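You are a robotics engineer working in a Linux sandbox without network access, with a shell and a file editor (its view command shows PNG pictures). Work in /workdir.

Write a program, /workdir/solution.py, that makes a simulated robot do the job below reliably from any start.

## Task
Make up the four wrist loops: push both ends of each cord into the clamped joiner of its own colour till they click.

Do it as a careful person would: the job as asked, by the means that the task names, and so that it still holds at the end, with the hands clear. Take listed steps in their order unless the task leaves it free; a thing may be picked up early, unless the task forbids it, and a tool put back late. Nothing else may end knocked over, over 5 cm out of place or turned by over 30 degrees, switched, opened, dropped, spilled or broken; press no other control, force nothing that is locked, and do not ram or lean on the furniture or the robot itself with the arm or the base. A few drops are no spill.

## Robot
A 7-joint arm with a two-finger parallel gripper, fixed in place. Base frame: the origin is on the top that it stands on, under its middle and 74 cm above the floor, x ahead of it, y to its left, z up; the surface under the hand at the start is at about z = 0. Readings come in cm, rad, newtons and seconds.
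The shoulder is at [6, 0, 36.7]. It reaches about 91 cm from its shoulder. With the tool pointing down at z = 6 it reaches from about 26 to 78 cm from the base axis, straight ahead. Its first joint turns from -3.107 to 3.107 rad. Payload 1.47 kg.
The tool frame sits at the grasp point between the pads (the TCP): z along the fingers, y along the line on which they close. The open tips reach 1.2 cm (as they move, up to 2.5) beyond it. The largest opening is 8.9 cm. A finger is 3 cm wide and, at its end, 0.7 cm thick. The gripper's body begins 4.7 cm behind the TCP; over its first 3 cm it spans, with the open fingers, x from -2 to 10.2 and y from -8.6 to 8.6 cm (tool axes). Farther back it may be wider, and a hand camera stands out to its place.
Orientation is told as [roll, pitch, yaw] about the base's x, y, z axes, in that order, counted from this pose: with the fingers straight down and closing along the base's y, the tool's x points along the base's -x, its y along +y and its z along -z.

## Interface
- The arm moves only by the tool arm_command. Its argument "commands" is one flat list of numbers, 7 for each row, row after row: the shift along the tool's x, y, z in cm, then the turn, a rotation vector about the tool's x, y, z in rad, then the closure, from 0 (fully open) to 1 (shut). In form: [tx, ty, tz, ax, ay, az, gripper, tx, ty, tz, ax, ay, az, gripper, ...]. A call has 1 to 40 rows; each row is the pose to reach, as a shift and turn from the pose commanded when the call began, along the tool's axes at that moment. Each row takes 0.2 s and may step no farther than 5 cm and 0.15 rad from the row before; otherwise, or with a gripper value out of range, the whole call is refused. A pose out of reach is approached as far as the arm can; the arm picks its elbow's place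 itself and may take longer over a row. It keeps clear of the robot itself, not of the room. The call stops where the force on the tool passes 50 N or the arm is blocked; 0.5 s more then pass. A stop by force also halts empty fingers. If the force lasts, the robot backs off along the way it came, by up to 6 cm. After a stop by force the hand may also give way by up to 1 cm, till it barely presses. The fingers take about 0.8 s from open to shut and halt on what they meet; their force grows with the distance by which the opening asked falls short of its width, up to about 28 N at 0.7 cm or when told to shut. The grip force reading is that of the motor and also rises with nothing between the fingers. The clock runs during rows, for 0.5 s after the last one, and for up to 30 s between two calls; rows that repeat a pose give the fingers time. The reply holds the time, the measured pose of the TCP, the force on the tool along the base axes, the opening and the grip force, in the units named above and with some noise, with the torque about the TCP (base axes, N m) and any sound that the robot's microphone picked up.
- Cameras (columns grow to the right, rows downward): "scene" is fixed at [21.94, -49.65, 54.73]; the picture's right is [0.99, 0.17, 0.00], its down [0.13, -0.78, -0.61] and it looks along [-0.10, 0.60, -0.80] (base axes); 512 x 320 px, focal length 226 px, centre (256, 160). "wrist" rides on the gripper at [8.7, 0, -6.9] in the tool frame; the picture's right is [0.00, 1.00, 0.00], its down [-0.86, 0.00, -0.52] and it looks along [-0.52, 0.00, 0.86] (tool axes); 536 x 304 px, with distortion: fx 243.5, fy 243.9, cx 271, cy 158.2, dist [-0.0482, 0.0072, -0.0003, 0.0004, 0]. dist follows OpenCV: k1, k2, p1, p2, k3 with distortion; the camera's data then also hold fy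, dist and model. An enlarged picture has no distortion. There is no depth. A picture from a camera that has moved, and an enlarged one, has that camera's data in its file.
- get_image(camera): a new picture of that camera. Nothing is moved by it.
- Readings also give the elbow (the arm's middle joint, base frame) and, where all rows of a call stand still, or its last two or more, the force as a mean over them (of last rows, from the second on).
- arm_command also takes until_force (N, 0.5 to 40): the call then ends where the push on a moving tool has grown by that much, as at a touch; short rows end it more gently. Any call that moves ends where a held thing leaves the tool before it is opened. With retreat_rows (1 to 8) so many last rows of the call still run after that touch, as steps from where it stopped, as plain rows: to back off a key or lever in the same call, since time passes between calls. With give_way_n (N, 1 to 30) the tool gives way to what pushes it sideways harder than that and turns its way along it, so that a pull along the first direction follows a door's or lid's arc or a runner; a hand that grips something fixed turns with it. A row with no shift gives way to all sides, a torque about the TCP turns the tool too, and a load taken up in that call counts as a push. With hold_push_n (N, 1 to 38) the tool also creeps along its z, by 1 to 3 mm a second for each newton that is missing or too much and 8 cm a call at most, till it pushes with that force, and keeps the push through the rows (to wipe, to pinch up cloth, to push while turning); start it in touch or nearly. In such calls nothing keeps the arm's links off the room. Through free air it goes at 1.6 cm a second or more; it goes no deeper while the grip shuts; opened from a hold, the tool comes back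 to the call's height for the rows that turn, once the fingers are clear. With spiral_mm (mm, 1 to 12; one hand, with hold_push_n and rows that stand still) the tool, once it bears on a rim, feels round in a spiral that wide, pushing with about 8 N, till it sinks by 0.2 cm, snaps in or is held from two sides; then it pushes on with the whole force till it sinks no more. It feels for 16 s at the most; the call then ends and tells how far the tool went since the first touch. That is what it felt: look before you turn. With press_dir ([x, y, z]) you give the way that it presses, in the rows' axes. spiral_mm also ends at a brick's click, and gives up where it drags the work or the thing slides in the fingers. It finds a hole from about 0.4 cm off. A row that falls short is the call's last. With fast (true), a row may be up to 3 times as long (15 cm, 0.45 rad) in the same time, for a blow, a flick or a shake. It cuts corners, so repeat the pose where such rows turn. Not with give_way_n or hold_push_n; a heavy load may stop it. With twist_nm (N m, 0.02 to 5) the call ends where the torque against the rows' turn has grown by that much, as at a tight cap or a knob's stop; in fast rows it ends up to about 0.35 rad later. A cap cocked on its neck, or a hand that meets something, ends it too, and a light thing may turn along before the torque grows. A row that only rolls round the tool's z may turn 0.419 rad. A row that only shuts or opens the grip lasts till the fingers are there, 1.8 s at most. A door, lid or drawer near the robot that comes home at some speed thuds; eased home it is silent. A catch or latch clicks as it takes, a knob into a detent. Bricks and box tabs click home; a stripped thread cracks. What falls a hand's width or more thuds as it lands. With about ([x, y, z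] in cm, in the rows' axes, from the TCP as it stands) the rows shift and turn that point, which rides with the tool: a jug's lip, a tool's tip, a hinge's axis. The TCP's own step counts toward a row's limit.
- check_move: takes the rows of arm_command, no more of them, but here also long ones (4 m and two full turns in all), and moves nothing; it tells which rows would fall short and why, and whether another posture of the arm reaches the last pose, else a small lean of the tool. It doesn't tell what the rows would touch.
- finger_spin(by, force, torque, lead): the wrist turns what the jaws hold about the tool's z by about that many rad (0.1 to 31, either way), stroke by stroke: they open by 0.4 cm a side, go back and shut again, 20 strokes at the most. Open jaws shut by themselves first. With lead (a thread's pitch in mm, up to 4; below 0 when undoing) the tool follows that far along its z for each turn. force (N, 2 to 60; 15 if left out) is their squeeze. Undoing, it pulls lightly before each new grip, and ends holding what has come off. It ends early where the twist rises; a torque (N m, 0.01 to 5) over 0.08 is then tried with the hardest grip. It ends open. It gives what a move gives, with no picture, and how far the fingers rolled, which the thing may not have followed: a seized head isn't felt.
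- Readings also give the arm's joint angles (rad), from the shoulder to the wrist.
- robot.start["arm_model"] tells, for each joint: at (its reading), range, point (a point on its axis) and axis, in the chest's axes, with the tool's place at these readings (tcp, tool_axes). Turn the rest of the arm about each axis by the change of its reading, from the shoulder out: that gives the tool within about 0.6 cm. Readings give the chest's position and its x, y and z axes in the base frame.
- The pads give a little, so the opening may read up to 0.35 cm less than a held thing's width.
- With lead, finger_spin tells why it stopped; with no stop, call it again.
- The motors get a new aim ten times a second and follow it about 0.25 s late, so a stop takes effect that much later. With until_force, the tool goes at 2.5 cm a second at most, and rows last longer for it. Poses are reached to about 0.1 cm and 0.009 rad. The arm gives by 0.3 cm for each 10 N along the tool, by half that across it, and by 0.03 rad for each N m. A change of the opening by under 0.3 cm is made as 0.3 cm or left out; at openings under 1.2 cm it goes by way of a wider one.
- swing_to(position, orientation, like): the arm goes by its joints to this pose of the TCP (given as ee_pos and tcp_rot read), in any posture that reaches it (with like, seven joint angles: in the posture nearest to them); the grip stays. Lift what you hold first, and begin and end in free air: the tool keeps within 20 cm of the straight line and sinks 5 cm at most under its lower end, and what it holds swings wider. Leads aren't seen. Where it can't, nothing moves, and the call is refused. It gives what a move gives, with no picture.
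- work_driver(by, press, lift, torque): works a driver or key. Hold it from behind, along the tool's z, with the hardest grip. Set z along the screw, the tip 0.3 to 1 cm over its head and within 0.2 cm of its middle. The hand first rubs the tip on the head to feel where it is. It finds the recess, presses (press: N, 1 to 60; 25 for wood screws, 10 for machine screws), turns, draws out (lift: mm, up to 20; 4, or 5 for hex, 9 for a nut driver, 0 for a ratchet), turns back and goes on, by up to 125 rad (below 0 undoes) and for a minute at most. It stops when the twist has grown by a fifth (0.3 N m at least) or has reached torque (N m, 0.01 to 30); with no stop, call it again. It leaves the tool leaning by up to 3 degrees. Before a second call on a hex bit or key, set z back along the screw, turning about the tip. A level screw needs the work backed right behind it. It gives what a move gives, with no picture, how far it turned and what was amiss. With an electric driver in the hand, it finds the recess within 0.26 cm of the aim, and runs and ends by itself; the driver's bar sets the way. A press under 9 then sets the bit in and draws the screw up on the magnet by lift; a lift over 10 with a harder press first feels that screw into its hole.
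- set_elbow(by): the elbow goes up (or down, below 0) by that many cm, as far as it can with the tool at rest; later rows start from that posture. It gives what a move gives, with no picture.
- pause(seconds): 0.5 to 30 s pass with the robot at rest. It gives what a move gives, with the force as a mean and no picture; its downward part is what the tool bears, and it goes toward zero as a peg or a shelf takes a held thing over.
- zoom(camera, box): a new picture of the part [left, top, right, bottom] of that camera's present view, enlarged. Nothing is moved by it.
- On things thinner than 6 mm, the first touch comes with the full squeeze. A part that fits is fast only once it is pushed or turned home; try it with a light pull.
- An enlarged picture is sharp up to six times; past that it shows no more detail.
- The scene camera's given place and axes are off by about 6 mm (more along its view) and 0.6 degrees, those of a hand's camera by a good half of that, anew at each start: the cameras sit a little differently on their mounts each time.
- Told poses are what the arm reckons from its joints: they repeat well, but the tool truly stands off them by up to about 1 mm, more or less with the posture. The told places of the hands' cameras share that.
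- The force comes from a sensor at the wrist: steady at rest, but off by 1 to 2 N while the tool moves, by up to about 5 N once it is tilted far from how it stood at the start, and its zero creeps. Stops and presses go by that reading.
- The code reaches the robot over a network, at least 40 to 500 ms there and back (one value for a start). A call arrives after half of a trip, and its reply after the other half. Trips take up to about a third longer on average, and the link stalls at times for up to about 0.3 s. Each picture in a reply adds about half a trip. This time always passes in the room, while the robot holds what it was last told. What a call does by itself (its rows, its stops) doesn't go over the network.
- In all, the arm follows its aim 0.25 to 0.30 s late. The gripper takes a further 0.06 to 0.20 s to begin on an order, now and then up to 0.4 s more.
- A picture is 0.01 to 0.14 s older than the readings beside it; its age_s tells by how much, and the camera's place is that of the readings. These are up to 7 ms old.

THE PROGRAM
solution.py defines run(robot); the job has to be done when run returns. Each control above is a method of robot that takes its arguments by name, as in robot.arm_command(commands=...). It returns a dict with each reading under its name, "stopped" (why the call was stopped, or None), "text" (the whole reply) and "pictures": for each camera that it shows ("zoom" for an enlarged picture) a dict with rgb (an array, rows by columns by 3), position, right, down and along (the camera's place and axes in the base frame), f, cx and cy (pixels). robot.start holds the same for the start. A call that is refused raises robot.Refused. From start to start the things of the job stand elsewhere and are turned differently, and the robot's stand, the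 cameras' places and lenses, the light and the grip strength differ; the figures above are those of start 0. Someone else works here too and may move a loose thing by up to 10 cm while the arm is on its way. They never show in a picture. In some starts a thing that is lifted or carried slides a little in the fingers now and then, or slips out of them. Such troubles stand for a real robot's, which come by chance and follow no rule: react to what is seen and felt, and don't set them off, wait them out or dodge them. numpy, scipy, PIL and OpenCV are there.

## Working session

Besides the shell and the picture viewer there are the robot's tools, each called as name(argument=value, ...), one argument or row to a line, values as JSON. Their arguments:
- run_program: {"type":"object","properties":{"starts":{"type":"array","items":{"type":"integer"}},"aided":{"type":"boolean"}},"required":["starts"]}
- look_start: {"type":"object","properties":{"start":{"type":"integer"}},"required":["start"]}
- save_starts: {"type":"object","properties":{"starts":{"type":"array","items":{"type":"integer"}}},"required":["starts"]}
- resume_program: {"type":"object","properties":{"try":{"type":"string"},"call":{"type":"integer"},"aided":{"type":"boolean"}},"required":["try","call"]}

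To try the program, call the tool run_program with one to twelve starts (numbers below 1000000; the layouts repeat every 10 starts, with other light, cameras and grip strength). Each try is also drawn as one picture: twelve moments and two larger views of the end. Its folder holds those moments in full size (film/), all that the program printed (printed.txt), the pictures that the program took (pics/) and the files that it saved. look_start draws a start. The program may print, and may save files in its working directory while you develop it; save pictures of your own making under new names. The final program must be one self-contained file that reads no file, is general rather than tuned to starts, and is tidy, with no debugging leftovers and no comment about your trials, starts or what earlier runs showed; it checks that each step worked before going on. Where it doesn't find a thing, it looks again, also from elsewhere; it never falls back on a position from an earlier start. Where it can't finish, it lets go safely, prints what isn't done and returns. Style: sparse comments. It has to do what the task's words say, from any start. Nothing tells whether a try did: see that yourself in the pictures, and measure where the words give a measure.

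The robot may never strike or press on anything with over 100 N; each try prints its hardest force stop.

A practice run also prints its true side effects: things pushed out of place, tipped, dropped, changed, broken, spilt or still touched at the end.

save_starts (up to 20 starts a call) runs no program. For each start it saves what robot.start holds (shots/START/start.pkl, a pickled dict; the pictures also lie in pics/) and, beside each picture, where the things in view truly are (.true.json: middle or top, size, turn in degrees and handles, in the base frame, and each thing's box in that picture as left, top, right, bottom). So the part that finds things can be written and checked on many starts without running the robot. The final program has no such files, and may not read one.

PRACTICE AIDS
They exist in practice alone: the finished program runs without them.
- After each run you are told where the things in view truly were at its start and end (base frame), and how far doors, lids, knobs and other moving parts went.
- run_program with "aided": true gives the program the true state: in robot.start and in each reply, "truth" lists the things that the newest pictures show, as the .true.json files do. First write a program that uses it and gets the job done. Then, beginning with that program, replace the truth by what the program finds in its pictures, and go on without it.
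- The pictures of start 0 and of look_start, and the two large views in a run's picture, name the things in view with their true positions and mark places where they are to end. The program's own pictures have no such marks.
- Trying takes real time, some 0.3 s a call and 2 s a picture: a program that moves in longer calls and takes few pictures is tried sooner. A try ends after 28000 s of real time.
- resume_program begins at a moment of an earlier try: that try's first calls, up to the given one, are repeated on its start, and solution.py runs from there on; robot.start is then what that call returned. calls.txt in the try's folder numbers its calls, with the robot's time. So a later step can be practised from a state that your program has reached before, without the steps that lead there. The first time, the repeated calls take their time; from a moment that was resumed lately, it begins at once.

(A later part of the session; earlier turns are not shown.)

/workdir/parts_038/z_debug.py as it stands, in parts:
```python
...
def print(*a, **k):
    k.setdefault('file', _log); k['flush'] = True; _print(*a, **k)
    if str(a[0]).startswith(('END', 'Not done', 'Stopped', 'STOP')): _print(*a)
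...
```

```bash
cd /workdir && sed -n 860,1160p solution.py
```

```text
    """How far either side of a grip on a cord stays clear of these cord points."""
    ahead, aside = Plug(*middle[:2], yaw).local(points)
    near, between = abs(ahead) < FINGER_HALF_WIDTH + 0.4, abs(aside) < 0.62
    if np.sum(near & between & (points[:, 3] != COLOURS.index(colour))) > 4:
        return 0.0
    return np.min(abs(aside[near & ~between]), initial=9.0)


class Job:
    def __init__(self, robot):
        self.robot = robot
        self.arm = Arm(robot)
        self.rail = None
        self.seated = {colour: [] for colour in COLOURS}
        self.plugs = {colour: [] for colour in COLOURS}
        self.points = np.zeros((0, 4))
        self.eye = None
        self.setbacks = dict.fromkeys(COLOURS, 0)
        self.fumbles = dict.fromkeys(COLOURS, 0)
        self.snags = np.zeros((0, 3))
        self.chance = np.random.default_rng(0)

    def has_room(self, position, axes):
        """Whether the hand keeps off the stand, the card behind the rail and whatever is beyond the work."""
        hand = position + HAND @ axes.T
        along, out = self.rail.local(hand)
        behind = np.where(abs(along) < 28, np.minimum(7 + 0.35 * hand[:, 2], 15), 15)
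        return np.all((out > -behind) & (polar(hand)[0] < 86) & ((stand_distance(hand) > 1) | (hand[:, 2] > 15)))

    def suits(self, position, axes):
        """Whether a pose seems within the arm's range."""
        span, back = fold(position, axes)
        twist = twist_at(position, yaw_of(axes))
        return (LEAST_TWIST <= twist <= MOST_TWIST and LEAST_SPAN - 0.3 < span < MOST_SPAN + 0.3
                and back < ELBOW_BACK + 1 and self.has_room(position, axes))

    def rest_station(self):
        """In free air before the rail, with the upper arm upright."""
        return SHOULDER + heading(polar(self.rail.place(0, 20))[1]) * 42 + UP * 20, self.rail.yaw, 0.0

    def go(self, station):
        """Takes the empty hand to a station by a way that has room; returns whether it arrived."""
        self.arm.rise()
        for way in ((station,), (self.rest_station(), station)):
            if all(self.has_room(*pose) for pose in self.arm.route(way)[2:]):
                return self.arm.travel(*way)
        return False

    def hover_over(self, centre, axes):
        """Goes over a spot; returns whether the hand can come down on it from there."""
        high = centre * [1, 1, 0] + UP * HOVER_HEIGHT
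        return self.go((high, yaw_of(axes), 0.0)) and self.arm.can_reach(*pose_round(centre, axes, 1.8))

    def locate_rail(self):
        arm = self.arm
        found = [find_rail(View(picture)) for picture in self.robot.start["pictures"].values()]
        self.rail, fit = max(found, key=lambda result: result[1])
        radius, bearing = polar(arm.position)
        height = UP * max(arm.position[2], 26)
        radius = np.clip(radius, 38, 55)
        for swing in (-0.5, 0.0, -1.0, -1.5, 0.4):
            if fit > 0.35:
                break
            arm.glide((SHOULDER + heading(swing) * radius + height, None, 0.0))
            self.rail, fit = max((find_rail(arm.picture(camera)) for camera in ("scene", "wrist")), key=lambda r: r[1])
        if fit <= 0.35:
            raise Trouble("the joiners were not found")
        front = SHOULDER + heading(polar(self.rail.place(0, 16))[1]) * radius + height
        arm.glide((front, None, 0.0))
        arm.swing(front, tool_axes(self.rail.yaw))
        arm.travel(arm.camera_station(self.rail.middle - 2 * self.rail.inward, self.rail.yaw, 0.0, 32))
        closer, closer_fit = find_rail(arm.picture())
        if closer_fit > 0.3:
            self.rail = closer

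    def measure_rail(self):
        """Sights the holes from several sides, to place them and the hand camera exactly."""
        arm, sightings = self.arm, []
        views = [(0, 0.6, 0.35, 20), (-1, -0.6, 0.35, 19), (-1, 0.0, 0.1, 18), (1, 0.0, 0.6, 16), (1, 0.6, 0.2, 19),
                 (1, -0.6, 0.35, 19), (0, 0.0, 0.4, 17), (0, -0.5, 0.2, 18), (-1, 0.3, 0.5, 18), (1, 0.0, 0.1, 18)]
        for count, (slot, swing, lean, distance) in enumerate(views, 1):
            rail = self.rail
            target = rail.middle + rail.along * slot * JOINER_PITCH
            if not self.go(arm.camera_station(target, rail.yaw + swing, lean, distance)):
                continue
            colours = COLOURS[slot + 1:slot + 3]
            view = arm.close_up([rail.hole(colour, side) for colour in colours for side in (-1, 1)], 25)
            sightings += [(view, colour, side, pixel) for colour in colours
                          for side, pixel in find_holes(view, rail, colour, 1.2).items()]
            if count >= 6 and len(sightings) >= 16:
                rail, mount, error = adjust(sightings, rail)
                if error < 0.05:
                    self.rail, arm.mount = rail, mount
                    return
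        raise Trouble("the joiners' holes could not be measured")

    def lookouts(self, spots):
        """Stations for seeing these spots close and from above, the best first."""
        arm, rated = self.arm, []
        target = spots.mean(0)
        outward = heading(polar(target)[1])
        hidden = arm.hand_mask()
        swings, leans = (0, 0.5, -0.5, 1, -1, 1.6, -1.6, 2.2, -2.2), (-0.45, -0.22, 0)
        distances, shifts = (18, 22, 26, 31), (0, 5, 10, 15, -6, -12)
        for swing, lean, distance, shift in itertools.product(swings, leans, distances, shifts):
            station = arm.camera_station(target + outward * shift, self.rail.yaw + swing, lean, distance)
            position, axes = station[0], tool_axes(*station[1:])
            if position[2] < TRAVEL_HEIGHT or polar(position)[0] < 23 or not self.suits(position, axes):
                continue
            camera = arm.camera_at(position, axes)
            camera.hidden = hidden
            rays = spots - camera.position
            coarseness = np.mean(rays @ camera.axes[:, 2] * np.linalg.norm(rays, axis=1)) / camera.position[2]
            rated.append((10 * (1 - camera.shows(spots).mean()) + coarseness / 10 + 0.3 * abs(swing), station))
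        return [station for _, station in sorted(rated, key=lambda pair: pair[0])]

    def look_at(self, spots):
        if any(self.go(station) for station in self.lookouts(spots)[:8]):
            centre = spots.mean(0)
            self.remember(Sight(self.arm.close_up(spots, 25), self.rail, centre, 28))

    def remember(self, sight):
        self.eye = sight.view.position
        self.points = np.vstack([self.points[~sight.covers(self.points, 1.0)], sight.cords()])
        self.remember_plugs(sight)

    def remember_plugs(self, sight):
        seated = [on_table(barrel, sight.view.position) for colour in COLOURS for barrel in self.barrels(colour)]
        for colour in COLOURS:
            loose = 2 - len(self.seated[colour])
            kept = [plug for plug in self.plugs[colour] if not sight.covers(plug.middle[None], 3.2)[0]]
            known = seated + [plug.middle for plug in kept]
            found = [plug for plug in (sight.plugs(colour) if loose else [])
                     if all(apart(plug.middle, place) > 1.6 for place in known)]
            self.plugs[colour] = (found + kept)[:loose]

    def barrels(self, colour):
        return [self.rail.hole(colour, side) - self.rail.inward for side in self.seated[colour]]

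    def cord(self, colour):
        return self.points[self.points[:, 3] == COLOURS.index(colour)]

    def forget(self, colour):
        self.points = self.points[self.points[:, 3] != COLOURS.index(colour)]
        self.plugs[colour] = []

    def knows(self, colour):
        return len(self.plugs[colour]) + len(self.seated[colour]) == 2

    def survey(self, colours, near):
        """Looks the table over, outward from a point, till the ends of these cords are found."""
        targets = [self.rail.place(along, out) for along, out in
                   ((-33, 18), (-22, 8), (-14, 18), (0, 12), (16, 18), (26, 4), (36, 14))]
        for target in sorted(targets, key=lambda point: apart(point, near)):
            if all(self.knows(colour) for colour in colours):
                break
            self.look_at(patch_of(target + self.chance.uniform(-2, 2, 3), 13))

    def follow(self, colour):
        """Looks where a cord runs out of sight, till its ends are found."""
        tried = []
        for _ in range(3):
            if self.knows(colour):
                break
            tips = [end for end in self.loose_ends(colour)
                    if end not in self.plugs[colour] and all(apart(end.middle, place) > 3 for place in tried)]
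            if not tips:
                break
            tip = max(tips, key=lambda end: len(trace(self.cord(colour), end.middle, end.yaw + np.pi)))
            tried.append(tip.middle)
            self.look_at(patch_of(tip.place(3.0, 0.0), 10))

    def find_again(self, colour, near):
        """Looks for a cord that has moved, first where it should lie."""
        self.forget(colour)
        self.look_at(patch_of(near, 13))
        if self.seated[colour] and len(self.cord(colour)) < POINTS_PER_CORD * 0.3 and not self.knows(colour):
            self.look_at(patch_of(self.rail.before(colour, 12), 13))
        self.follow(colour)
        if len(self.cord(colour)) < POINTS_PER_CORD * 0.85:
            self.survey([colour], near)
            self.follow(colour)
        if self.seated[colour]:
            self.look_under(colour)

    def look_under(self, colour):
        """Looks under a joiner from either side, as the seated end may hide the loose one."""
        arm, rail = self.arm, self.rail
        foot = rail.before(colour, 1.0)
        for swing in (0.7, -0.7):
            if not self.knows(colour) and self.go(arm.camera_station(foot, rail.yaw + swing, 0.3, 22)):
                self.remember_plugs(Sight(arm.close_up(patch_of(foot, 7), 10), rail, foot, 8))

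    def crowding(self, colour):
        """Low for a cord that lies near the rail's middle and whose loop would be in no other's way."""
        own, hindered = self.cord(colour), 0
        if not len(own):
            return 1e3
        for other in COLOURS:
            if other != colour and len(self.seated[other]) < 2:
                handy = any(self.grip_for(other, plug, self.points) for plug in self.plugs[other])
                hindered += self.rail.by_loop(colour, self.cord(other), 4 if handy else 14).sum()
        return abs(np.median(self.rail.local(own)[0])) + min(0.3 * hindered, 15)

    def precedence(self, colour):
        """A loop once begun is finished first, unless it keeps giving trouble."""
        begun = self.seated[colour] or self.setbacks[colour]
        return self.setbacks[colour] // PATIENCE, not begun, self.crowding(colour)

    def grip_yaw(self, colour, plug):
        """A yaw near the plug's from which the wrist can turn it to the rail; the long way is a last resort."""
        own, final = twist_at(plug.middle, plug.yaw), twist_at(self.rail.middle, self.rail.yaw)
        for twist in (final + wrap(own - final), own):
            change = np.clip(twist, LEAST_TWIST + 0.05, MOST_TWIST - 0.05) - twist
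            if abs(change) < 0.35 and abs(twist - final) < np.pi + 0.6 + 0.3 * self.setbacks[colour]:
                return plug.yaw + change
        return None

    def grip_for(self, colour, plug, points):
        """The centre, tool axes and opening for taking a plug by its barrel; None where there is no room."""
        yaw = self.grip_yaw(colour, plug)
        free = free_width(colour, points, plug.place(-GRIP_BACK, 0.0), plug.yaw)
        corners = plug.place(np.array([-2.7, -2.7, 0.5, 0.5]), np.array([-1.8, 1.8, -1.8, 1.8]))
        if yaw is None or free < 1.4 or self.rail.distance(corners).min() < 0.3:
            return None
        centre = plug.place(-GRIP_BACK / 3, 0.0) - heading(yaw) * GRIP_BACK * 2 / 3
        axes = eased(centre + UP * GRIP_DEPTH, tool_axes(yaw), heading(yaw))
        roll = abs(axes[2, 1])
        grip = centre, axes, max(min(2 * free - 2.3, 2.4 - 5 * roll), 1.6)
        return grip if roll < 0.17 and self.suits(*pose_round(*grip)) else None

    def open_side(self, colour, plug):
        """The side of an end (-1 left, 1 right) that faces away from the rest of its cord."""
        rest = [other.middle for other in self.plugs[colour] if other is not plug] or self.cord(colour)
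        return 1 if np.sum(np.clip(plug.local(rest)[1], -3, 3)) > 0 else -1

    def crossing(self, colour, end):
        """How far a first end's way to its joiner leads across the rest of its cord, which twists the loop."""
        return 0.0 if self.seated[colour] else self.open_side(colour, end) * end.local(self.rail.joiner(colour))[1]

    def grip_plug(self, colour, plug):
        """Takes a plug by its barrel; returns where its middle sits in the tool's axes, or None."""
        arm = self.arm
        sight = Sight(arm.close_up(patch_of(plug.middle, 3.5), 10), self.rail, plug.middle, 7, 0.05)
        found = [other for other in sight.plugs(colour) or sight.plugs(colour, pitch=-0.4)
                 if apart(other.middle, plug.middle) < 2 and abs(wrap(other.yaw - plug.yaw)) < 0.5]
        if not found:
            return None
        plug = min(found, key=lambda other: apart(other.middle, plug.middle))
        grip = self.grip_for(colour, plug, sight.cords())
        table = grip and arm.shut_round(*grip, gap=0.18)
        if table is None or not 0.85 < arm.width < 1.15:
            arm.open_to(1.8)
            return None
        return arm.true_axes.T @ (plug.middle + UP * table - arm.true_position) * [1, 0, 1]

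    def set_down(self, opening=2.2):
        """Lays what the fingers hold on the table under them and lifts the hand away."""
        arm = self.arm
        low = arm.position * [1, 1, 0] + UP * (FINGER_TIP + 0.35)
        arm.straight(low, eased(low, tool_axes(yaw_of(arm.axes))), step=1.0, until_force=4)
        arm.open_to(opening)
        arm.rise(DRAG_HEIGHT)
        arm.shed()

    def carry(self, colour, side, middle):
        """Brings the held plug round the front of the other loops, to stand before its hole."""
        arm, rail = self.arm, self.rail
        slot = rail.local(rail.hole(colour, side))[0]
        along, out = rail.local(arm.position)
        way = [(rail.place(slot, 9, TRAVEL_HEIGHT), rail.yaw, 0.0)]
        made = [rail.local(rail.joiner(other))[0] for other in COLOURS if self.seated[other]]
        if not self.seated[colour] and any((loop - slot) * (loop - along) < 0 for loop in made):
            way.insert(0, (rail.place(slot, 20, TRAVEL_HEIGHT), rail.yaw, 0.0))
        if not self.seated[colour] and out < 8 and abs(along) > 15:
            way.insert(0, (rail.place(along, 14, TRAVEL_HEIGHT), None, 0.0))
        way.append((rail.place(slot, 8, rail.middle[2] + middle[2]), rail.yaw, 0.0))
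        way = [station for station in way[:-1] if polar(station[0])[0] > 23] + way[-1:]
        return not (arm.rise(until_force=8) or arm.glide(*way, until_force=8)) and arm.width > 0.85

    def check_grip(self, middle):
        """The held plug's tip in the tool's axes, and the lean that levels it; None if it has shifted too far."""
        arm = self.arm
        expected, axis = arm.true_position + arm.true_axes @ middle, -arm.true_axes[:, 0]
        view = arm.close_up([expected - 2.6 * axis, expected + 3 * axis], 4)
        (ahead, aside, pitch), misfit = held_plug(view, expected, arm.true_axes)
        if misfit > 0.06 or abs(pitch) > 0.48 or abs(ahead) > 0.6:
            return None
        lean = -pitch * max(ramp(-pitch, 0.04, 0.06), ramp(pitch, 0.06, 0.19))
        return middle + [np.clip(ahead, -0.15, 0.15) - ahead - PLUG_TIP, aside, -tip_rise(-lean)], lean

    def push_axes(self, hole, lean):
        rail = self.rail
        return eased(hole + GRIP_DEPTH * UP - 2 * rail.inward, tool_axes(rail.yaw, lean), rail.inward)

    def line_up(self, hole, tip, axes):
        """Sets the tip just before the hole as the camera sees it; returns the hole's place."""
        arm, rail = self.arm, self.rail
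        if arm.straight(hole - 1.8 * rail.inward - axes @ tip, axes, step=1.0, rest=1, until_force=5):
            return None
        score, points = rim_scores(arm.close_up(hole, 10), rail, hole, 0.3, 0.3)
```

```bash
cd /workdir && sed -n 1160,1450p solution.py
```

```text
        score, points = rim_scores(arm.close_up(hole, 10), rail, hole, 0.3, 0.3)
        if score.max() > 0.4:
            hole = hole + rail.along * (rail.along @ (point_at(points, peak(score)) - hole))
        position = hole - 0.25 * rail.inward - axes @ tip
        arm.straight(position, axes, step=0.5, rest=1)
        arm.settle(position, axes)
        return hole

    def press(self, hole, tip, axes, from_behind=False):
        """Pushes in small steps with the tool kept to its axes; returns whether it clicked, and the tip's depth."""
        arm, inward = self.arm, self.rail.inward
        arm.straight(arm.position, rest=2, loaded=True)
        idle, aside = arm.force, np.zeros(3)
        arm.sounds.clear()
        for _ in range(30):
            level = turn(0.7 * Rotation.from_matrix(axes @ arm.true_axes.T).as_rotvec())
            shift = aside + inward * (0.18 - aside @ inward)
            stopped = arm.straight(arm.position + shift, level @ arm.axes, rest=2, loaded=True)
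            load, offset = arm.force - idle, arm.true_position + arm.true_axes @ tip - hole
            push, depth = -load @ inward, offset @ inward
            # A plug held by its barrel guides the hand; one pushed from behind must be kept on its axis.
            aside = -0.7 * offset if from_behind else 0.013 * load
            hardest = 38 if from_behind else 14 if depth < ENTERED else 30
            if arm.heard_click() or stopped or depth > PIN_LENGTH + 0.25 or push > hardest:
                break
        arm.straight(arm.true_position, arm.true_axes, rest=1, loaded=True)
        return arm.heard_click(), depth

    def rear_push(self, hole, aside):
        """Takes a half-seated plug by its tapered tail, where the pads cannot slip, and pushes it home."""
        arm, axes = self.arm, self.push_axes(hole, 0.0)
        for back in (4.15, 4.55, 4.95):
            arm.open_to(1.6)
            arm.settle(hole - axes @ [-back, aside, GRIP_DEPTH], axes)
            arm.open_to(0)
            if arm.width < 0.9:
                break
        if arm.width < 0.2:
            return False
        reach = FINGER_HALF_WIDTH + PLUG_TIP + np.interp(arm.width, [0.62, 1.0], [1.75, 1.15])
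        width = arm.width
        clicked, depth = self.press(hole, np.array([-reach, aside, GRIP_DEPTH]), axes, from_behind=True)
        return clicked or (depth > PIN_LENGTH - 0.1 and arm.width < width + 0.05)

    def push_home(self, hole, tip, lean):
        axes = self.push_axes(hole, lean)
        hole = self.line_up(hole, tip, axes)
        if hole is None:
            return False
        clicked, depth = self.press(hole, tip, axes)
        return clicked or (depth > ENTERED and self.arm.width > 0.85 and self.rear_push(hole, tip[1]))

    def let_go(self):
        arm = self.arm
        clear = arm.position + UP * 1.5
        arm.open_to(1.6)
        arm.straight(clear, eased(clear, tool_axes(yaw_of(arm.axes)), heading(yaw_of(arm.axes))))
        arm.rise()

    def fit_end(self, colour, plug):
        """One try at taking a plug from under the hand into its hole."""
        arm = self.arm
        side = -self.seated[colour][0] if self.seated[colour] else self.open_side(colour, plug)
        hole = self.rail.hole(colour, side)
        middle = self.grip_plug(colour, plug)
        if middle is None:
            return False
        hold = self.carry(colour, side, middle) and self.check_grip(middle)
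        if hold and self.push_home(hole, *hold):
            self.seated[colour].append(side)
            self.snags = self.snags[:0]
            self.let_go()
            return True
        out = self.rail.local(arm.position)[1]
        if out < 8 and arm.straight(arm.position - self.rail.inward * (9 - out), step=0.5, until_force=12):
            self.let_go()
        else:
            self.set_down()
        return False

    def loose_ends(self, colour):
        """A cord's loose plugs, and its other ends in sight that lead neither to these nor into a hole."""
        cord, ends = self.cord(colour), list(self.plugs[colour])
        known = [plug.middle for plug in ends] + [on_table(barrel, self.eye) for barrel in self.barrels(colour)]
        for seed in self.chance.permutation(cord)[:3]:
            paths = [trace(cord, seed, seed[2] + flip) for flip in (0, np.pi)]
            tips = [Plug(*path[-1, :3]) for path in paths if len(path)]
            for place in known:
                offs = [apart(tip.middle, place) + self.chance.uniform(0, 0.5 * self.setbacks[colour]) for tip in tips]
                if tips and min(offs) < 7 + 0.5 * self.setbacks[colour]:
                    del tips[np.argmin(offs)]
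            ends += tips
        return ends

    def pinch_axes(self, spot, yaw):
        """The tool's axes for pinching a cord here, or None."""
        axes = eased(spot + UP * FINGER_TIP, tool_axes(yaw))
        upright = abs(axes[2, 1]) < 0.12 and abs(axes[2, 0]) < 0.3
        return axes if upright and self.suits(*pose_round(spot, axes, 1.8)) else None

    def tangling(self, colour, end, way, spot, goal, tail):
        """What moves cost by their risk to the other cords; way holds the places that the plug passes."""
        cost, swept = 0.0, abs(end.local(way)[1]) > 2
        for other in COLOURS:
            if other != colour and self.seated[other]:
                # A plug that is swept sideways across a loop may thread it.
                cost += 25 * np.any(self.rail.by_loop(other, way, 3.5) & swept, 0)
                cost += 6 * self.rail.by_loop(other, (spot + goal) / 2, 3.5)
            elif other != colour and len(self.cord(other)):
                cost += 3 * excess(gaps((goal + tail) / 2, self.cord(other)), 6)
        return cost

    def best_move(self, colour, end, path, index, yaw, slack):
        """The cost, goal and turn of the best move for one point of a path that starts at an end.

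        slack is the length of cord beyond that point.
        """
        rail, joiner, spot = self.rail, self.rail.joiner(colour), np.append(path[index, :2], 0)
        x, y, spin = (a.ravel() for a in np.meshgrid(*[np.arange(-24.0, 25, 2)] * 2, np.arange(-2.4, 2.5, 0.3)))
        shift = np.column_stack([x, y, 0 * x])
        lever, bearing = polar(end.middle, spot)
        way = np.array([spot + share * shift + lever * heading(bearing + share * spin)
                        for share in np.linspace(0, 1, 9)[1:]])
        goal, plug = spot + shift, way[-1]
        tail = goal + 6 * heading(path[index, 2] + spin)
        carried = np.vstack([path[:index + 16, :3], end.place(np.arange(-1.5, 2, 0.5), 0.0)])
        lying = np.vstack([self.points[gaps(self.points, carried) > 0.6, :3], rail.holes()])
        room = np.minimum(stand_distance(plug) - 7, polar(plug)[0] - 22)
        cost = (0.25 * apart(goal, spot) + 1.5 * abs(spin) + 0.1 * apart(plug, joiner)
                + 1.5 * abs(twist_at(plug, end.yaw + spin) - twist_at(rail.middle, rail.yaw))
                + 3 * excess(gaps(plug, lying), 4) + 5 * excess(apart(plug, end.middle), 7)
                + 0.3 * excess(rail.local(goal)[1], 0, 18) + 2 * excess(rail.local(tail)[1], 0, TABLE_DEPTH - 1)
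                + 5 * excess(polar(plug)[0], 0, 62) + 5 * excess(rail.local(plug)[1], 7, 24)
                + 0.3 * excess(room, 7) ** 2 + 8 * excess(room, 0)
                + 3 * np.sum(rail.distance(way) < 1, 0) + self.tangling(colour, end, way, spot, goal, tail))
        # A leg that is laid across the other one springs back.
        side = self.open_side(colour, end)
        cost += (1 + len(self.seated[colour])) * excess(-side * end.local(plug)[1], 0)
        if self.seated[colour]:
            cost[apart(goal, joiner) > max(slack - 5, apart(spot, joiner) - 1)] = np.inf
        else:
            cost += 0.5 * excess(np.sum((plug - joiner) * heading(end.yaw + spin + side * np.pi / 2), 1), -5)
            # The other leg trails behind the fingers, and the two plugs must not meet.
            cost += 2 * np.clip(3.5 + side * lever * wrap(bearing + spin - polar(end.middle, goal)[1]), 0, 6)
        twist = twist_at(spot, yaw) + spin - wrap(polar(goal)[1] - polar(spot)[1])
        cost[excess(twist, LEAST_TWIST, MOST_TWIST) + excess(rail.local(goal)[1], 4, 26) > 0] = np.inf
        cost += self.chance.uniform(0, 0.5 * self.setbacks[colour], len(cost))
        for k in np.argsort(cost)[:200]:
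            if np.isfinite(cost[k]) and self.suits(goal[k] + UP * FINGER_TIP, tool_axes(yaw + spin[k])):
                return cost[k], goal[k], spin[k]
        return np.inf, spot, 0.0

    def moves(self, colour):
        """Ways to bring an end to free table by pinching the cord behind it: spot, yaw, goal, turn; the best first."""
        cord, rated = self.cord(colour), []
        for end in self.loose_ends(colour):
            path = trace(cord, end.place(-1.0, 0.0), end.yaw + np.pi)
            if not len(path):
                continue
            others = self.points[gaps(self.points, path) > 0.45]
            whole, doubt = CORD_LENGTH, 0.0
            if end not in self.plugs[colour]:
                end.yaw = polar(end.middle, path[:14][-1])[1]
                whole = min(path[-1, 3] + apart(path[-1], self.rail.joiner(colour)) + 1, CORD_LENGTH)
                doubt = 8 + excess(path[-1, 3], 26) + 20 * (self.rail.local(end.middle)[1] > TABLE_DEPTH - 2.5)
            doubt += 0.4 * max(self.crossing(colour, end), 0)
            for k in range(0, len(path), 2):
                spot, length = np.append(path[k, :2], 0), path[k, 3]
                free = free_width(colour, self.points, spot, path[k, 2])
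                if (not 3 < length < 20 or free < 1.3 or in_line(cord, path[k], 1.7, 0.6).sum() < 8
                        or self.rail.distance(spot) < 3 or self.rail.local(spot)[1] > TABLE_DEPTH - 2):
                    continue
                risk = (doubt + 6 * excess(np.min(apart(others, spot), initial=free), 2.2)
                        + 10 * in_line(self.snags, path[k], 4, 1).sum() + 0.4 * length + excess(length, 0, 11))
                for yaw in (path[k, 2], path[k, 2] + np.pi):
                    axes = self.pinch_axes(spot, yaw)
                    if axes is not None:
                        cost, goal, spin = self.best_move(colour, end, path, k, yaw, whole - length)
                        cost += risk + 40 * abs(axes[2, 1]) + self.chance.uniform(0, self.setbacks[colour])
                        rated.append((cost, (spot, yaw, goal, spin)))
        return [move for cost, move in sorted(rated, key=lambda pair: pair[0]) if np.isfinite(cost)]

    def pinch(self, colour, spot, yaw):
        arm = self.arm
        cord = Sight(arm.close_up(patch_of(spot, 3.5), 10), self.rail, spot, 7, 0.05, CORD_RADIUS).cords()
        cord = cord[(cord[:, 3] == COLOURS.index(colour)) & (abs(wrap(2 * (cord[:, 2] - yaw))) < 1.4)]
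        if np.min(apart(cord, spot), initial=9) > 1.5:
            return False
        near = cord[apart(cord, cord[np.argmin(apart(cord, spot))]) < 1.3]
        spot = np.append(near[:, :2].mean(0), CORD_RADIUS)
        axes = self.pinch_axes(spot, yaw + np.angle(np.mean(np.exp(2j * (near[:, 2] - yaw)))) / 2)
        if axes is None or arm.shut_round(spot, axes, 1.8, gap=0.0) is None or not 0.2 < arm.width < 0.8:
            arm.open_to(1.8)
            return False
        return True

    def shift_cord(self, colour):
        """Moves a cord so that one of its ends can be gripped; returns where to look for it next."""
        arm = self.arm
        for spot, yaw, goal, spin in self.moves(colour)[:12]:
            if self.hover_over(spot, self.pinch_axes(spot, yaw)):
                held = self.pinch(colour, spot, yaw)
                if (not held or arm.rise(DRAG_HEIGHT, until_force=8)
                        or arm.glide((goal + UP * DRAG_HEIGHT, yaw + spin, 0.0), until_force=5)):
                    self.snags = np.vstack([self.snags, spot])
                if held:
                    self.set_down(1.6)
                return arm.position
        return self.rail.before(colour, 14)

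    def reach_plug(self, colour):
        """Takes the hand over the plug that is to go in next; returns it, or None."""
        for plug in sorted(self.plugs[colour], key=lambda end: self.crossing(colour, end)):
            if self.crossing(colour, plug) > 12 and self.setbacks[colour] < 2:
                break
            grip = self.grip_for(colour, plug, self.points)
            if grip and self.hover_over(*grip[:2]):
                return plug
        return None

    def work_on(self, colour):
        """One step towards a loop: fits an end if one can be gripped, or else moves the cord."""
        if not self.seated[colour] and not self.setbacks[colour]:
            self.follow(colour)
        plug = self.reach_plug(colour) if self.fumbles[colour] < 2 else None
        fitted = plug is not None and self.fit_end(colour, plug)
        self.setbacks[colour] = 0 if fitted else self.setbacks[colour] + 1
        self.fumbles[colour] = 0 if fitted or plug is None else self.fumbles[colour] + 1
        if plug is None:
            self.find_again(colour, self.shift_cord(colour))
        elif not fitted:
            self.find_again(colour, self.arm.position)
        elif len(self.seated[colour]) < 2:
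            self.find_again(colour, self.rail.before(colour, 15) - self.seated[colour][0] * 11 * self.rail.along)
        else:
            self.forget(colour)
            self.look_at(patch_of(self.rail.before(colour, 10), 11))

    def empty_holes(self, colours):
        """Looks down on these joiners; returns the holes, as (colour, side), that show no plug."""
        arm, rail = self.arm, self.rail
        ends = [(colour, side) for colour in colours for side in (-1, 1)]
        holes = np.array([rail.hole(*end) for end in ends])
        barrels = holes[:, None] - np.arange(1.0, 1.7, 0.1)[:, None] * rail.inward
        for swing, lean, behind in ((0.0, -0.25, 3.5), (1.4, 0.0, -2.0), (0.0, -0.3, 0.0)):
            if self.go(arm.camera_station(holes.mean(0) + behind * rail.inward, rail.yaw + swing, lean, 20)):
                view = arm.close_up(barrels.reshape(-1, 3), 25)
                filled = ramp(unlike_wood(view, barrels)[0], 0.25, 0.6).mean(1)
                return [end for end, share in zip(ends, filled) if share < 0.4]
        return []

    def recount(self):
        """Strikes off the ends that have come out again; returns whether there were any."""
        empty = self.empty_holes(COLOURS[:2]) + self.empty_holes(COLOURS[2:])
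        lost = [(colour, side) for colour, side in empty if side in self.seated[colour]]
        for colour, side in lost:
            self.seated[colour].remove(side)
            self.find_again(colour, self.rail.before(colour, 10))
        return bool(lost)

    def make_loops(self):
        self.arm.open_to(1.6)
        self.survey(COLOURS, self.rail.place(-40, 10))
        for _ in range(MOST_STEPS):
            open_loops = [c for c in COLOURS if len(self.seated[c]) < 2 and self.setbacks[c] < MOST_SETBACKS]
            if open_loops:
                self.work_on(min(open_loops, key=self.precedence))
            elif not self.recount():
                return

    def withdraw(self):
        if self.arm.closure == 1:
            self.set_down()
        self.arm.rise()
        if self.rail is not None:
            self.go(self.rest_station())
        self.arm.open_to(FULL_OPENING)


def run(robot):
    job = Job(robot)
    try:
        job.locate_rail()
        job.measure_rail()
        job.make_loops()
    except (Trouble, robot.Refused) as trouble:
        print("Stopped:", trouble)
    job.withdraw()
    for colour in COLOURS:
        if len(job.seated[colour]) < 2:
            print(f"Not done: the {colour} loop has {len(job.seated[colour])} of its 2 ends in.")
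```

```bash
cd /workdir && python - <<'E'
import ast,re
s=open('solution.py').read(); t=ast.parse(s)
names=set()
for n in ast.walk(t):
    if isinstance(n,(ast.FunctionDef,ast.ClassDef)): names.add(n.name)
for n in t.body:
    if isinstance(n,ast.Assign):
        for x in ast.walk(n.targets[0]):
            if isinstance(x,ast.Name): names.add(x.id)
    if isinstance(n,(ast.Import,ast.ImportFrom)):
        for a in n.names: names.add(a.asname or a.name)
print([n for n in names if len(re.findall(r'\b'+n+r'\b',s))<2])
for f in ast.walk(t):
    if isinstance(f,ast.FunctionDef):
        st={x.id for x in ast.walk(f) if isinstance(x,ast.Name) and isinstance(x.ctx,ast.Store)}|{a.arg for a in f.args.args}
        ld={x.id for x in ast.walk(f) if isinstance(x,ast.Name) and isinstance(x.ctx,ast.Load)}
        u=st-ld-{'_','self'}
        if u: print(f.name,u)
attrs=set(re.findall(r'self\.(\w+)',s))
print([a for a in attrs if len(re.findall(r'\.'+a+r'\b',s))<2 and not re.search(r'def '+a+r'\b',s)])
print(re.findall(r'open\(|truth|imwrite|save|pickle|print\(.*',s))
E
cp solution.py final_v1.py; md5sum solution.py
```

```text
['run']
locate_rail {'bearing'}
[]
['print("Stopped:", trouble)', 'print(f"Not done: the {colour} loop has {len(job.seated[colour])} of its 2 ends in.")']
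b6beb93900573df772187428fec47f3c  solution.py
```

run_program(
  starts=[200,201,202,203,204,205,206,207,208,209,211,214],
)

```text
start 200: the program ran to its end; ended at 755 s after 440 calls; force stops 0; side effects: none; picture: runs/039_start200/film.png
truly, at the start (base frame, cm): red loop cord middle [54.7, -23.6, 0.3]; red cord end middle [49.7, -15.0, 0.5], turned 17.0 degrees; red cord end middle [54.0, -13.7, 0.5], turned 17.0 degrees; black loop cord middle [9.7, -29.6, 0.2]; green loop cord middle [78.5, -14.5, 0.3]; green cord end middle [76.2, -4.9, 0.5], turned 1.0 degrees; green cord end middle [80.6, -4.8, 0.5], turned 1.0 degrees; blue loop cord middle [19.1, -14.6, 0.3]; wrist loop card middle [34.2, 16.2, 9.0], turned 3.0 degrees
truly, at the end (base frame, cm): red loop cord middle [31.6, -13.2, 1.6]; red cord end middle [29.9, -3.7, 2.9], turned 2.0 degrees; red cord end middle [32.5, -3.5, 3.0], turned 3.0 degrees; black loop cord middle [39.5, -12.8, 1.6]; black cord end middle [37.5, -3.3, 2.9], turned 3.0 degrees; black cord end middle [40.1, -3.2, 2.9], turned 3.0 degrees; green loop cord middle [46.6, -12.5, 1.6]; green cord end middle [45.1, -3.0, 3.0], turned 2.0 degrees; green cord end middle [47.7, -2.9, 3.0], turned 3.0 degrees; blue loop cord middle [55.2, -12.1, 1.6]; blue cord end middle [52.7, -2.7, 2.9], turned 3.0 degrees; blue cord end middle [55.3, -2.7, 2.9], turned 3.0 degrees; wrist loop card middle [34.2, 16.2, 9.0], turned 3.0 degrees

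start 201: the program ran to its end; ended at 668 s after 425 calls; force stops 0; side effects: none; picture: runs/039_start201/film.png
truly, at the start (base frame, cm): red loop cord middle [49.5, -30.7, 0.3]; red cord end middle [47.8, -20.9, 0.5], turned -3.0 degrees; red cord end middle [52.2, -21.2, 0.5], turned -3.0 degrees; black loop cord middle [10.0, -29.9, 0.3]; black cord end middle [5.9, -20.8, 0.5], turned 12.0 degrees; black cord end middle [10.2, -19.9, 0.5], turned 12.0 degrees; green loop cord middle [70.8, -35.4, 0.3]; green cord end middle [67.8, -25.9, 0.5], turned 5.0 degrees; green cord end middle [72.2, -25.5, 0.5], turned 5.0 degrees; blue loop cord middle [18.6, -15.2, 0.3]; blue cord end middle [15.8, -5.7, 0.5], turned 3.0 degrees; blue cord end middle [20.2, -5.4, 0.5], turned 3.0 degrees
truly, at the end (base frame, cm): red loop cord middle [27.7, -17.6, 1.6]; red cord end middle [27.6, -8.0, 2.9], turned -6.0 degrees; red cord end middle [30.2, -8.2, 3.0], turned -6.0 degrees; black loop cord middle [35.6, -18.4, 1.6]; black cord end middle [35.2, -8.7, 3.0], turned -6.0 degrees; black cord end middle [37.7, -9.1, 2.9], turned -6.0 degrees; green loop cord middle [42.7, -19.1, 1.6]; green cord end middle [42.7, -9.6, 2.9], turned -6.0 degrees; green cord end middle [45.3, -9.8, 3.0], turned -6.0 degrees; blue loop cord middle [50.9, -20.0, 1.6]; blue cord end middle [50.3, -10.3, 3.0], turned -6.0 degrees; blue cord end middle [52.8, -10.6, 3.0], turned -6.0 degrees; wrist loop card middle [46.5, 8.2, 9.0], turned -8.0 degrees

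start 202: the program ran to its end; ended at 642 s after 448 calls; force stops 0; side effects: none; picture: runs/039_start202/film.png
truly, at the start (base frame, cm): red loop cord middle [61.6, -16.3, 0.3]; red cord end middle [64.8, -6.9, 0.5], turned -32.0 degrees; red cord end middle [68.6, -9.3, 0.5], turned -32.0 degrees; black loop cord middle [8.8, -24.5, 0.3]; black cord end middle [11.3, -14.8, 0.5], turned -27.0 degrees; black cord end middle [15.2, -16.8, 0.5], turned -27.0 degrees; green loop cord middle [77.8, -8.7, 0.3]; green cord end middle [75.0, 0.8, 0.5], turned 4.0 degrees; green cord end middle [79.4, 1.1, 0.5], turned 4.0 degrees; blue loop cord middle [35.7, -18.3, 0.3]; blue cord end middle [31.4, -9.4, 0.5], turned 13.0 degrees; blue cord end middle [35.7, -8.4, 0.5], turned 13.0 degrees; wrist loop card middle [44.4, 14.5, 9.0], turned 6.0 degrees
truly, at the end (base frame, cm): red loop cord middle [32.8, -13.4, 1.6]; red cord end middle [31.1, -3.9, 3.0], turned 4.0 degrees; red cord end middle [33.7, -3.8, 3.0], turned 4.0 degrees; black loop cord middle [41.0, -12.9, 1.6]; black cord end middle [38.7, -3.5, 3.0], turned 4.0 degrees; black cord end middle [41.3, -3.3, 2.9], turned 4.0 degrees; green loop cord middle [48.0, -12.4, 1.6]; green cord end middle [46.3, -2.9, 2.9], turned 4.0 degrees; green cord end middle [48.9, -2.8, 2.9], turned 4.0 degrees; blue loop cord middle [55.6, -11.9, 1.6]; blue cord end middle [53.9, -2.4, 3.0], turned 4.0 degrees; blue cord end middle [56.5, -2.3, 2.9], turned 4.0 degrees; wrist loop card middle [44.4, 14.5, 9.0], turned 6.0 degrees

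start 203: the program ran to its end; ended at 686 s after 446 calls; force stops 0; side effects: none; picture: runs/039_start203/film.png
truly, at the start (base frame, cm): red loop cord middle [48.1, -36.2, 0.3]; red cord end middle [47.7, -26.3, 0.5], turned -11.0 degrees; red cord end middle [52.0, -27.1, 0.5], turned -11.0 degrees; black loop cord middle [8.9, -32.7, 0.2]; green loop cord middle [74.6, -26.0, 0.3]; green cord end middle [71.6, -16.5, 0.5], turned 5.0 degrees; green cord end middle [76.0, -16.2, 0.5], turned 5.0 degrees; blue loop cord middle [29.6, -33.4, 0.3]; blue cord end middle [27.5, -23.7, 0.5], turned 25.0 degrees; wrist loop card middle [42.3, 7.7, 9.0], turned -10.0 degrees
truly, at the end (base frame, cm): red loop cord middle [29.7, -19.8, 1.6]; red cord end middle [30.2, -10.2, 3.0], turned -11.0 degrees; red cord end middle [32.8, -10.7, 3.0], turned -11.0 degrees; black loop cord middle [37.3, -21.3, 1.6]; black cord end middle [37.7, -11.6, 3.0], turned -11.0 degrees; black cord end middle [40.2, -12.1, 3.0], turned -11.0 degrees; green loop cord middle [44.2, -22.7, 1.6]; green cord end middle [45.1, -13.1, 3.0], turned -11.0 degrees; green cord end middle [47.7, -13.6, 3.0], turned -11.0 degrees; blue loop cord middle [53.8, -24.1, 1.7]; blue cord end middle [52.5, -14.7, 2.9], turned 169.0 degrees; blue cord end middle [55.1, -15.1, 2.9], turned 169.0 degrees; wrist loop card middle [42.3, 7.7, 9.0], turned -10.0 degrees

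start 204: the program ran to its end; ended at 693 s after 466 calls; force stops 0; side effects: none; picture: runs/039_start204/film.png
truly, at the start (base frame, cm): red loop cord middle [35.1, -21.7, 0.2]; red cord end middle [25.9, -25.6, 0.5], turned 100.0 degrees; red cord end middle [25.2, -21.3, 0.5], turned 100.0 degrees; black loop cord middle [15.3, -73.3, 0.3]; black cord end middle [5.4, -72.4, 0.5], turned 72.0 degrees; black cord end middle [6.8, -68.2, 0.5], turned 72.0 degrees; green loop cord middle [26.4, -8.3, 0.3]; green cord end middle [16.5, -8.0, 0.5], turned 75.0 degrees; green cord end middle [17.6, -3.7, 0.5], turned 75.0 degrees; blue loop cord middle [17.2, -52.6, 0.3]; blue cord end middle [10.6, -60.0, 0.5], turned 125.0 degrees; blue cord end middle [8.0, -56.5, 0.5], turned 125.0 degrees; wrist loop card middle [-11.7, -43.5, 9.0], turned 92.0 degrees
truly, at the end (base frame, cm): red loop cord middle [18.6, -47.2, 1.6]; red cord end middle [9.1, -48.7, 3.0], turned 92.0 degrees; red cord end middle [9.0, -46.1, 2.9], turned 92.0 degrees; black loop cord middle [18.3, -39.2, 1.6]; black cord end middle [8.8, -41.1, 2.9], turned 92.0 degrees; black cord end middle [8.7, -38.5, 3.0], turned 93.0 degrees; green loop cord middle [18.1, -32.1, 1.6]; green cord end middle [8.6, -33.5, 2.9], turned 92.0 degrees; green cord end middle [8.4, -30.9, 2.9], turned 93.0 degrees; blue loop cord middle [17.6, -24.0, 1.6]; blue cord end middle [8.2, -25.9, 3.0], turned 92.0 degrees; blue cord end middle [8.0, -23.3, 2.9], turned 93.0 degrees; wrist loop card middle [-11.7, -43.5, 9.0], turned 92.0 degrees

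start 205: the program ran to its end; ended at 708 s after 414 calls; force stops 0; side effects: none; picture: runs/039_start205/film.png
truly, at the start (base frame, cm): red loop cord middle [75.2, -8.9, 0.3]; red cord end middle [67.7, -2.5, 0.5], turned 36.0 degrees; red cord end middle [71.2, 0.1, 0.5], turned 36.0 degrees; black loop cord middle [19.4, -18.0, 0.3]; black cord end middle [17.8, -8.2, 0.5], turned -3.0 degrees; black cord end middle [22.2, -8.4, 0.5], turned -3.0 degrees; green loop cord middle [71.5, -24.6, 0.3]; green cord end middle [73.9, -14.9, 0.5], turned -27.0 degrees; green cord end middle [77.9, -16.9, 0.5], turned -27.0 degrees; blue loop cord middle [31.9, -33.3, 0.2]; blue cord end middle [26.0, -25.3, 0.5], turned 23.0 degrees; blue cord end middle [30.1, -23.5, 0.5], turned 23.0 degrees
truly, at the end (base frame, cm): red loop cord middle [30.8, -15.9, 1.6]; red cord end middle [29.9, -6.4, 3.0], turned -1.0 degrees; red cord end middle [32.5, -6.4, 3.0], turned -1.0 degrees; black loop cord middle [38.9, -16.2, 1.6]; black cord end middle [37.5, -6.6, 3.0], turned -1.0 degrees; black cord end middle [40.1, -6.6, 2.9], turned -1.0 degrees; green loop cord middle [46.0, -16.3, 1.6]; green cord end middle [45.1, -6.7, 3.0], turned -1.0 degrees; green cord end middle [47.7, -6.7, 3.0], turned -1.0 degrees; blue loop cord middle [54.2, -16.4, 1.6]; blue cord end middle [52.7, -6.8, 3.0], turned -1.0 degrees; blue cord end middle [55.3, -6.9, 2.9], turned -1.0 degrees; wrist loop card middle [49.0, 11.6, 9.0], turned 4.0 degrees

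start 206: the program ran to its end; ended at 651 s after 428 calls; force stops 0; side effects: none; picture: runs/039_start206/film.png
truly, at the start (base frame, cm): red loop cord middle [61.2, -2.1, 0.3]; red cord end middle [56.9, 6.8, 0.5], turned 12.0 degrees; red cord end middle [61.2, 7.8, 0.5], turned 12.0 degrees; black loop cord middle [8.9, -27.3, 0.3]; green loop cord middle [70.8, -7.3, 0.3]; green cord end middle [64.0, -0.1, 0.5], turned 30.0 degrees; green cord end middle [67.6, 2.1, 0.5], turned 32.0 degrees; blue loop cord middle [18.4, -24.8, 0.3]; wrist loop card middle [38.4, 19.6, 9.0], turned 0.0 degrees
truly, at the end (base frame, cm): red loop cord middle [26.6, -11.0, 1.6]; red cord end middle [26.7, -1.3, 3.0], turned 9.0 degrees; black loop cord middle [34.6, -9.9, 1.6]; black cord end middle [31.6, -0.7, 3.0], turned 8.0 degrees; black cord end middle [34.2, -0.2, 2.9], turned 9.0 degrees; green loop cord middle [41.5, -8.7, 1.6]; green cord end middle [39.1, 0.6, 3.0], turned 9.0 degrees; green cord end middle [41.7, 0.9, 2.9], turned 9.0 degrees; blue loop cord middle [49.7, -7.5, 1.6]; blue cord end middle [46.6, 1.7, 3.0], turned 9.0 degrees; blue cord end middle [49.2, 2.1, 2.9], turned 9.0 degrees; wrist loop card middle [38.4, 19.6, 9.0], turned 0.0 degrees

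start 207: the program ran to its end; ended at 696 s after 449 calls; force stops 0; side effects: none; picture: runs/039_start207/film.png
truly, at the start (base frame, cm): red loop cord middle [65.3, -29.3, 0.2]; red cord end middle [58.7, -21.9, 0.5], turned 28.0 degrees; red cord end middle [62.6, -19.8, 0.5], turned 28.0 degrees; black loop cord middle [17.9, -16.7, 0.3]; black cord end middle [14.3, -7.5, 0.5], turned 9.0 degrees; black cord end middle [18.6, -6.8, 0.5], turned 9.0 degrees; green loop cord middle [78.4, -12.3, 0.3]; green cord end middle [74.0, -3.4, 0.5], turned 14.0 degrees; green cord end middle [78.3, -2.4, 0.5], turned 14.0 degrees; blue loop cord middle [21.2, -8.6, 0.4]; blue cord end middle [15.6, -1.0, 0.5], turned 33.0 degrees; blue cord end middle [19.3, 1.4, 0.5], turned 33.0 degrees
truly, at the end (base frame, cm): red loop cord middle [31.9, -13.0, 1.6]; red cord end middle [30.2, -3.6, 2.9], turned 3.0 degrees; red cord end middle [32.8, -3.3, 2.9], turned 3.0 degrees; black loop cord middle [39.9, -12.5, 1.6]; black cord end middle [37.8, -3.1, 3.0], turned 4.0 degrees; black cord end middle [40.4, -2.9, 2.9], turned 3.0 degrees; green loop cord middle [47.0, -12.1, 1.6]; green cord end middle [45.4, -2.6, 2.9], turned 3.0 degrees; green cord end middle [48.0, -2.5, 3.0], turned 3.0 degrees; blue loop cord middle [53.2, -11.5, 1.6]; blue cord end middle [53.0, -2.2, 3.0], turned 4.0 degrees; blue cord end middle [55.6, -2.1, 2.9], turned 3.0 degrees; wrist loop card middle [42.2, 16.2, 9.0], turned 1.0 degrees

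start 208: the program ran to its end; ended at 752 s after 467 calls; force stops 0; side effects: none; picture: runs/039_start208/film.png
truly, at the start (base frame, cm): red loop cord middle [57.7, -4.1, 0.3]; red cord end middle [60.7, 5.4, 0.5], turned -31.0 degrees; red cord end middle [64.5, 3.2, 0.5], turned -31.0 degrees; black loop cord middle [7.6, -23.9, 0.3]; green loop cord middle [72.5, -19.7, 0.3]; green cord end middle [70.9, -9.9, 0.5], turned -3.0 degrees; green cord end middle [75.3, -10.1, 0.5], turned -3.0 degrees; blue loop cord middle [19.9, -30.0, 0.2]; wrist loop card middle [37.6, 16.4, 9.0], turned 6.0 degrees
truly, at the end (base frame, cm): red loop cord middle [27.5, -11.0, 1.6]; red cord end middle [28.7, -1.4, 3.0], turned 2.0 degrees; black loop cord middle [34.8, -10.8, 1.6]; black cord end middle [33.7, -1.3, 2.9], turned 2.0 degrees; black cord end middle [36.3, -1.2, 3.0], turned 2.0 degrees; green loop cord middle [42.7, -10.6, 1.6]; green cord end middle [41.3, -1.2, 2.9], turned 1.0 degrees; green cord end middle [43.9, -1.0, 3.0], turned 2.0 degrees; blue loop cord middle [50.9, -10.4, 1.6]; blue cord end middle [48.9, -0.9, 2.9], turned 1.0 degrees; blue cord end middle [51.5, -0.8, 2.9], turned 2.0 degrees; wrist loop card middle [37.6, 16.4, 9.0], turned 6.0 degrees

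start 209: the program ran to its end; ended at 694 s after 469 calls; force stops 0; side effects: none; picture: runs/039_start209/film.png
truly, at the start (base frame, cm): red loop cord middle [61.1, -7.3, 0.3]; red cord end middle [53.5, -0.9, 0.5], turned 37.0 degrees; red cord end middle [57.0, 1.7, 0.5], turned 37.0 degrees; black loop cord middle [21.0, -21.8, 0.3]; green loop cord middle [78.8, -14.7, 0.2]; green cord end middle [74.9, -5.5, 0.5], turned 10.0 degrees; green cord end middle [79.2, -4.7, 0.5], turned 10.0 degrees; blue loop cord middle [35.0, -25.0, 0.2]; blue cord end middle [35.8, -15.1, 0.5], turned -18.0 degrees; blue cord end middle [40.0, -16.4, 0.5], turned -18.0 degrees; wrist loop card middle [29.3, 22.0, 9.0], turned 16.0 degrees
truly, at the end (base frame, cm): red loop cord middle [34.5, -7.1, 1.6]; red cord end middle [31.4, 2.0, 2.9], turned 13.0 degrees; red cord end middle [33.9, 2.5, 3.0], turned 13.0 degrees; black loop cord middle [41.7, -5.5, 1.6]; black cord end middle [38.8, 3.6, 3.0], turned 13.0 degrees; black cord end middle [41.3, 4.3, 2.9], turned 13.0 degrees; green loop cord middle [49.2, -3.7, 1.6]; green cord end middle [46.2, 5.5, 3.0], turned 13.0 degrees; green cord end middle [48.7, 5.9, 2.9], turned 13.0 degrees; blue loop cord middle [57.2, -1.9, 1.6]; blue cord end middle [53.6, 7.2, 3.0], turned 13.0 degrees; blue cord end middle [56.2, 7.6, 2.9], turned 13.0 degrees; wrist loop card middle [29.3, 22.0, 9.0], turned 16.0 degrees

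start 211: the program ran to its end; ended at 641 s after 435 calls; force stops 0; side effects: none; picture: runs/039_start211/film.png
truly, at the start (base frame, cm): red loop cord middle [49.5, -30.7, 0.3]; red cord end middle [47.8, -20.9, 0.5], turned -3.0 degrees; red cord end middle [52.2, -21.2, 0.5], turned -3.0 degrees; black loop cord middle [10.0, -29.9, 0.3]; green loop cord middle [70.8, -35.4, 0.3]; green cord end middle [67.8, -25.9, 0.5], turned 5.0 degrees; green cord end middle [72.2, -25.5, 0.5], turned 5.0 degrees; blue loop cord middle [18.6, -15.2, 0.3]
truly, at the end (base frame, cm): red loop cord middle [27.7, -17.5, 1.6]; red cord end middle [27.6, -8.0, 3.0], turned -6.0 degrees; red cord end middle [30.2, -8.2, 3.0], turned -6.0 degrees; black loop cord middle [35.6, -18.4, 1.6]; black cord end middle [35.1, -8.7, 2.9], turned -6.0 degrees; black cord end middle [37.7, -9.0, 2.9], turned -6.0 degrees; green loop cord middle [42.7, -19.1, 1.6]; green cord end middle [42.7, -9.5, 3.0], turned -6.0 degrees; green cord end middle [45.3, -9.8, 3.0], turned -6.0 degrees; blue loop cord middle [50.8, -19.9, 1.6]; blue cord end middle [50.3, -10.3, 3.0], turned -6.0 degrees; blue cord end middle [52.8, -10.6, 3.0], turned -6.0 degrees; wrist loop card middle [46.5, 8.2, 9.0], turned -8.0 degrees

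start 214: the program ran to its end; ended at 854 s after 552 calls; force stops 0; side effects: none; picture: runs/039_start214/film.png
truly, at the start (base frame, cm): red loop cord middle [35.1, -21.7, 0.2]; black loop cord middle [15.3, -73.3, 0.3]; black cord end middle [5.4, -72.4, 0.5], turned 72.0 degrees; black cord end middle [6.8, -68.2, 0.5], turned 72.0 degrees; green loop cord middle [26.4, -8.3, 0.3]; blue loop cord middle [17.2, -52.6, 0.3]
truly, at the end (base frame, cm): red loop cord middle [18.6, -47.3, 1.6]; red cord end middle [9.1, -48.7, 2.9], turned 92.0 degrees; red cord end middle [9.1, -46.1, 3.0], turned 92.0 degrees; black loop cord middle [18.3, -39.2, 1.6]; black cord end middle [8.8, -41.1, 3.0], turned 93.0 degrees; black cord end middle [8.7, -38.5, 3.0], turned 93.0 degrees; green loop cord middle [18.0, -32.1, 1.6]; green cord end middle [8.5, -33.5, 2.9], turned 92.0 degrees; green cord end middle [8.4, -30.9, 2.9], turned 93.0 degrees; blue loop cord middle [17.6, -24.3, 1.6]; blue cord end middle [8.2, -25.9, 3.0], turned 92.0 degrees; blue cord end middle [8.0, -23.3, 2.9], turned 93.0 degrees; wrist loop card middle [-11.7, -43.5, 9.0], turned 92.0 degrees
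```

```bash
cd /workdir && for d in runs/039_*; do echo "$d printed: $(cat $d/printed.txt | wc -c) $(head -c 200 $d/printed.txt)"; done; ls runs/039_start206 runs/039_start206/film; ls runs/039_start206/pics | tail -6; sed -n '200,206p' runs/039_start206/calls.txt | cut -c1-260
```

```text
runs/039_start200 printed: 0 
runs/039_start201 printed: 0 
runs/039_start202 printed: 0 
runs/039_start203 printed: 0 
runs/039_start204 printed: 0 
runs/039_start205 printed: 0 
runs/039_start206 printed: 0 
runs/039_start207 printed: 0 
runs/039_start208 printed: 0 
runs/039_start209 printed: 0 
runs/039_start211 printed: 0 
runs/039_start214 printed: 0 
runs/039_start206:
calls.txt
film
film.png
pics
printed.txt
solution.py

runs/039_start206/film:
00_0s.png
01_25s.png
02_59s.png
03_82s.png
04_111s.png
05_156s.png
06_193s.png
07_275s.png
08_345s.png
09_427s.png
10_590s.png
11_651s.png
466_zoom.json
466_zoom.png
470_zoom.json
470_zoom.png
473_zoom.json
473_zoom.png
200 309.9 s arm_command
201 310.0 s zoom
202 312.4 s arm_command
203 312.6 s zoom
204 314.4 s arm_command
205 315.6 s arm_command
206 316.9 s arm_command
```

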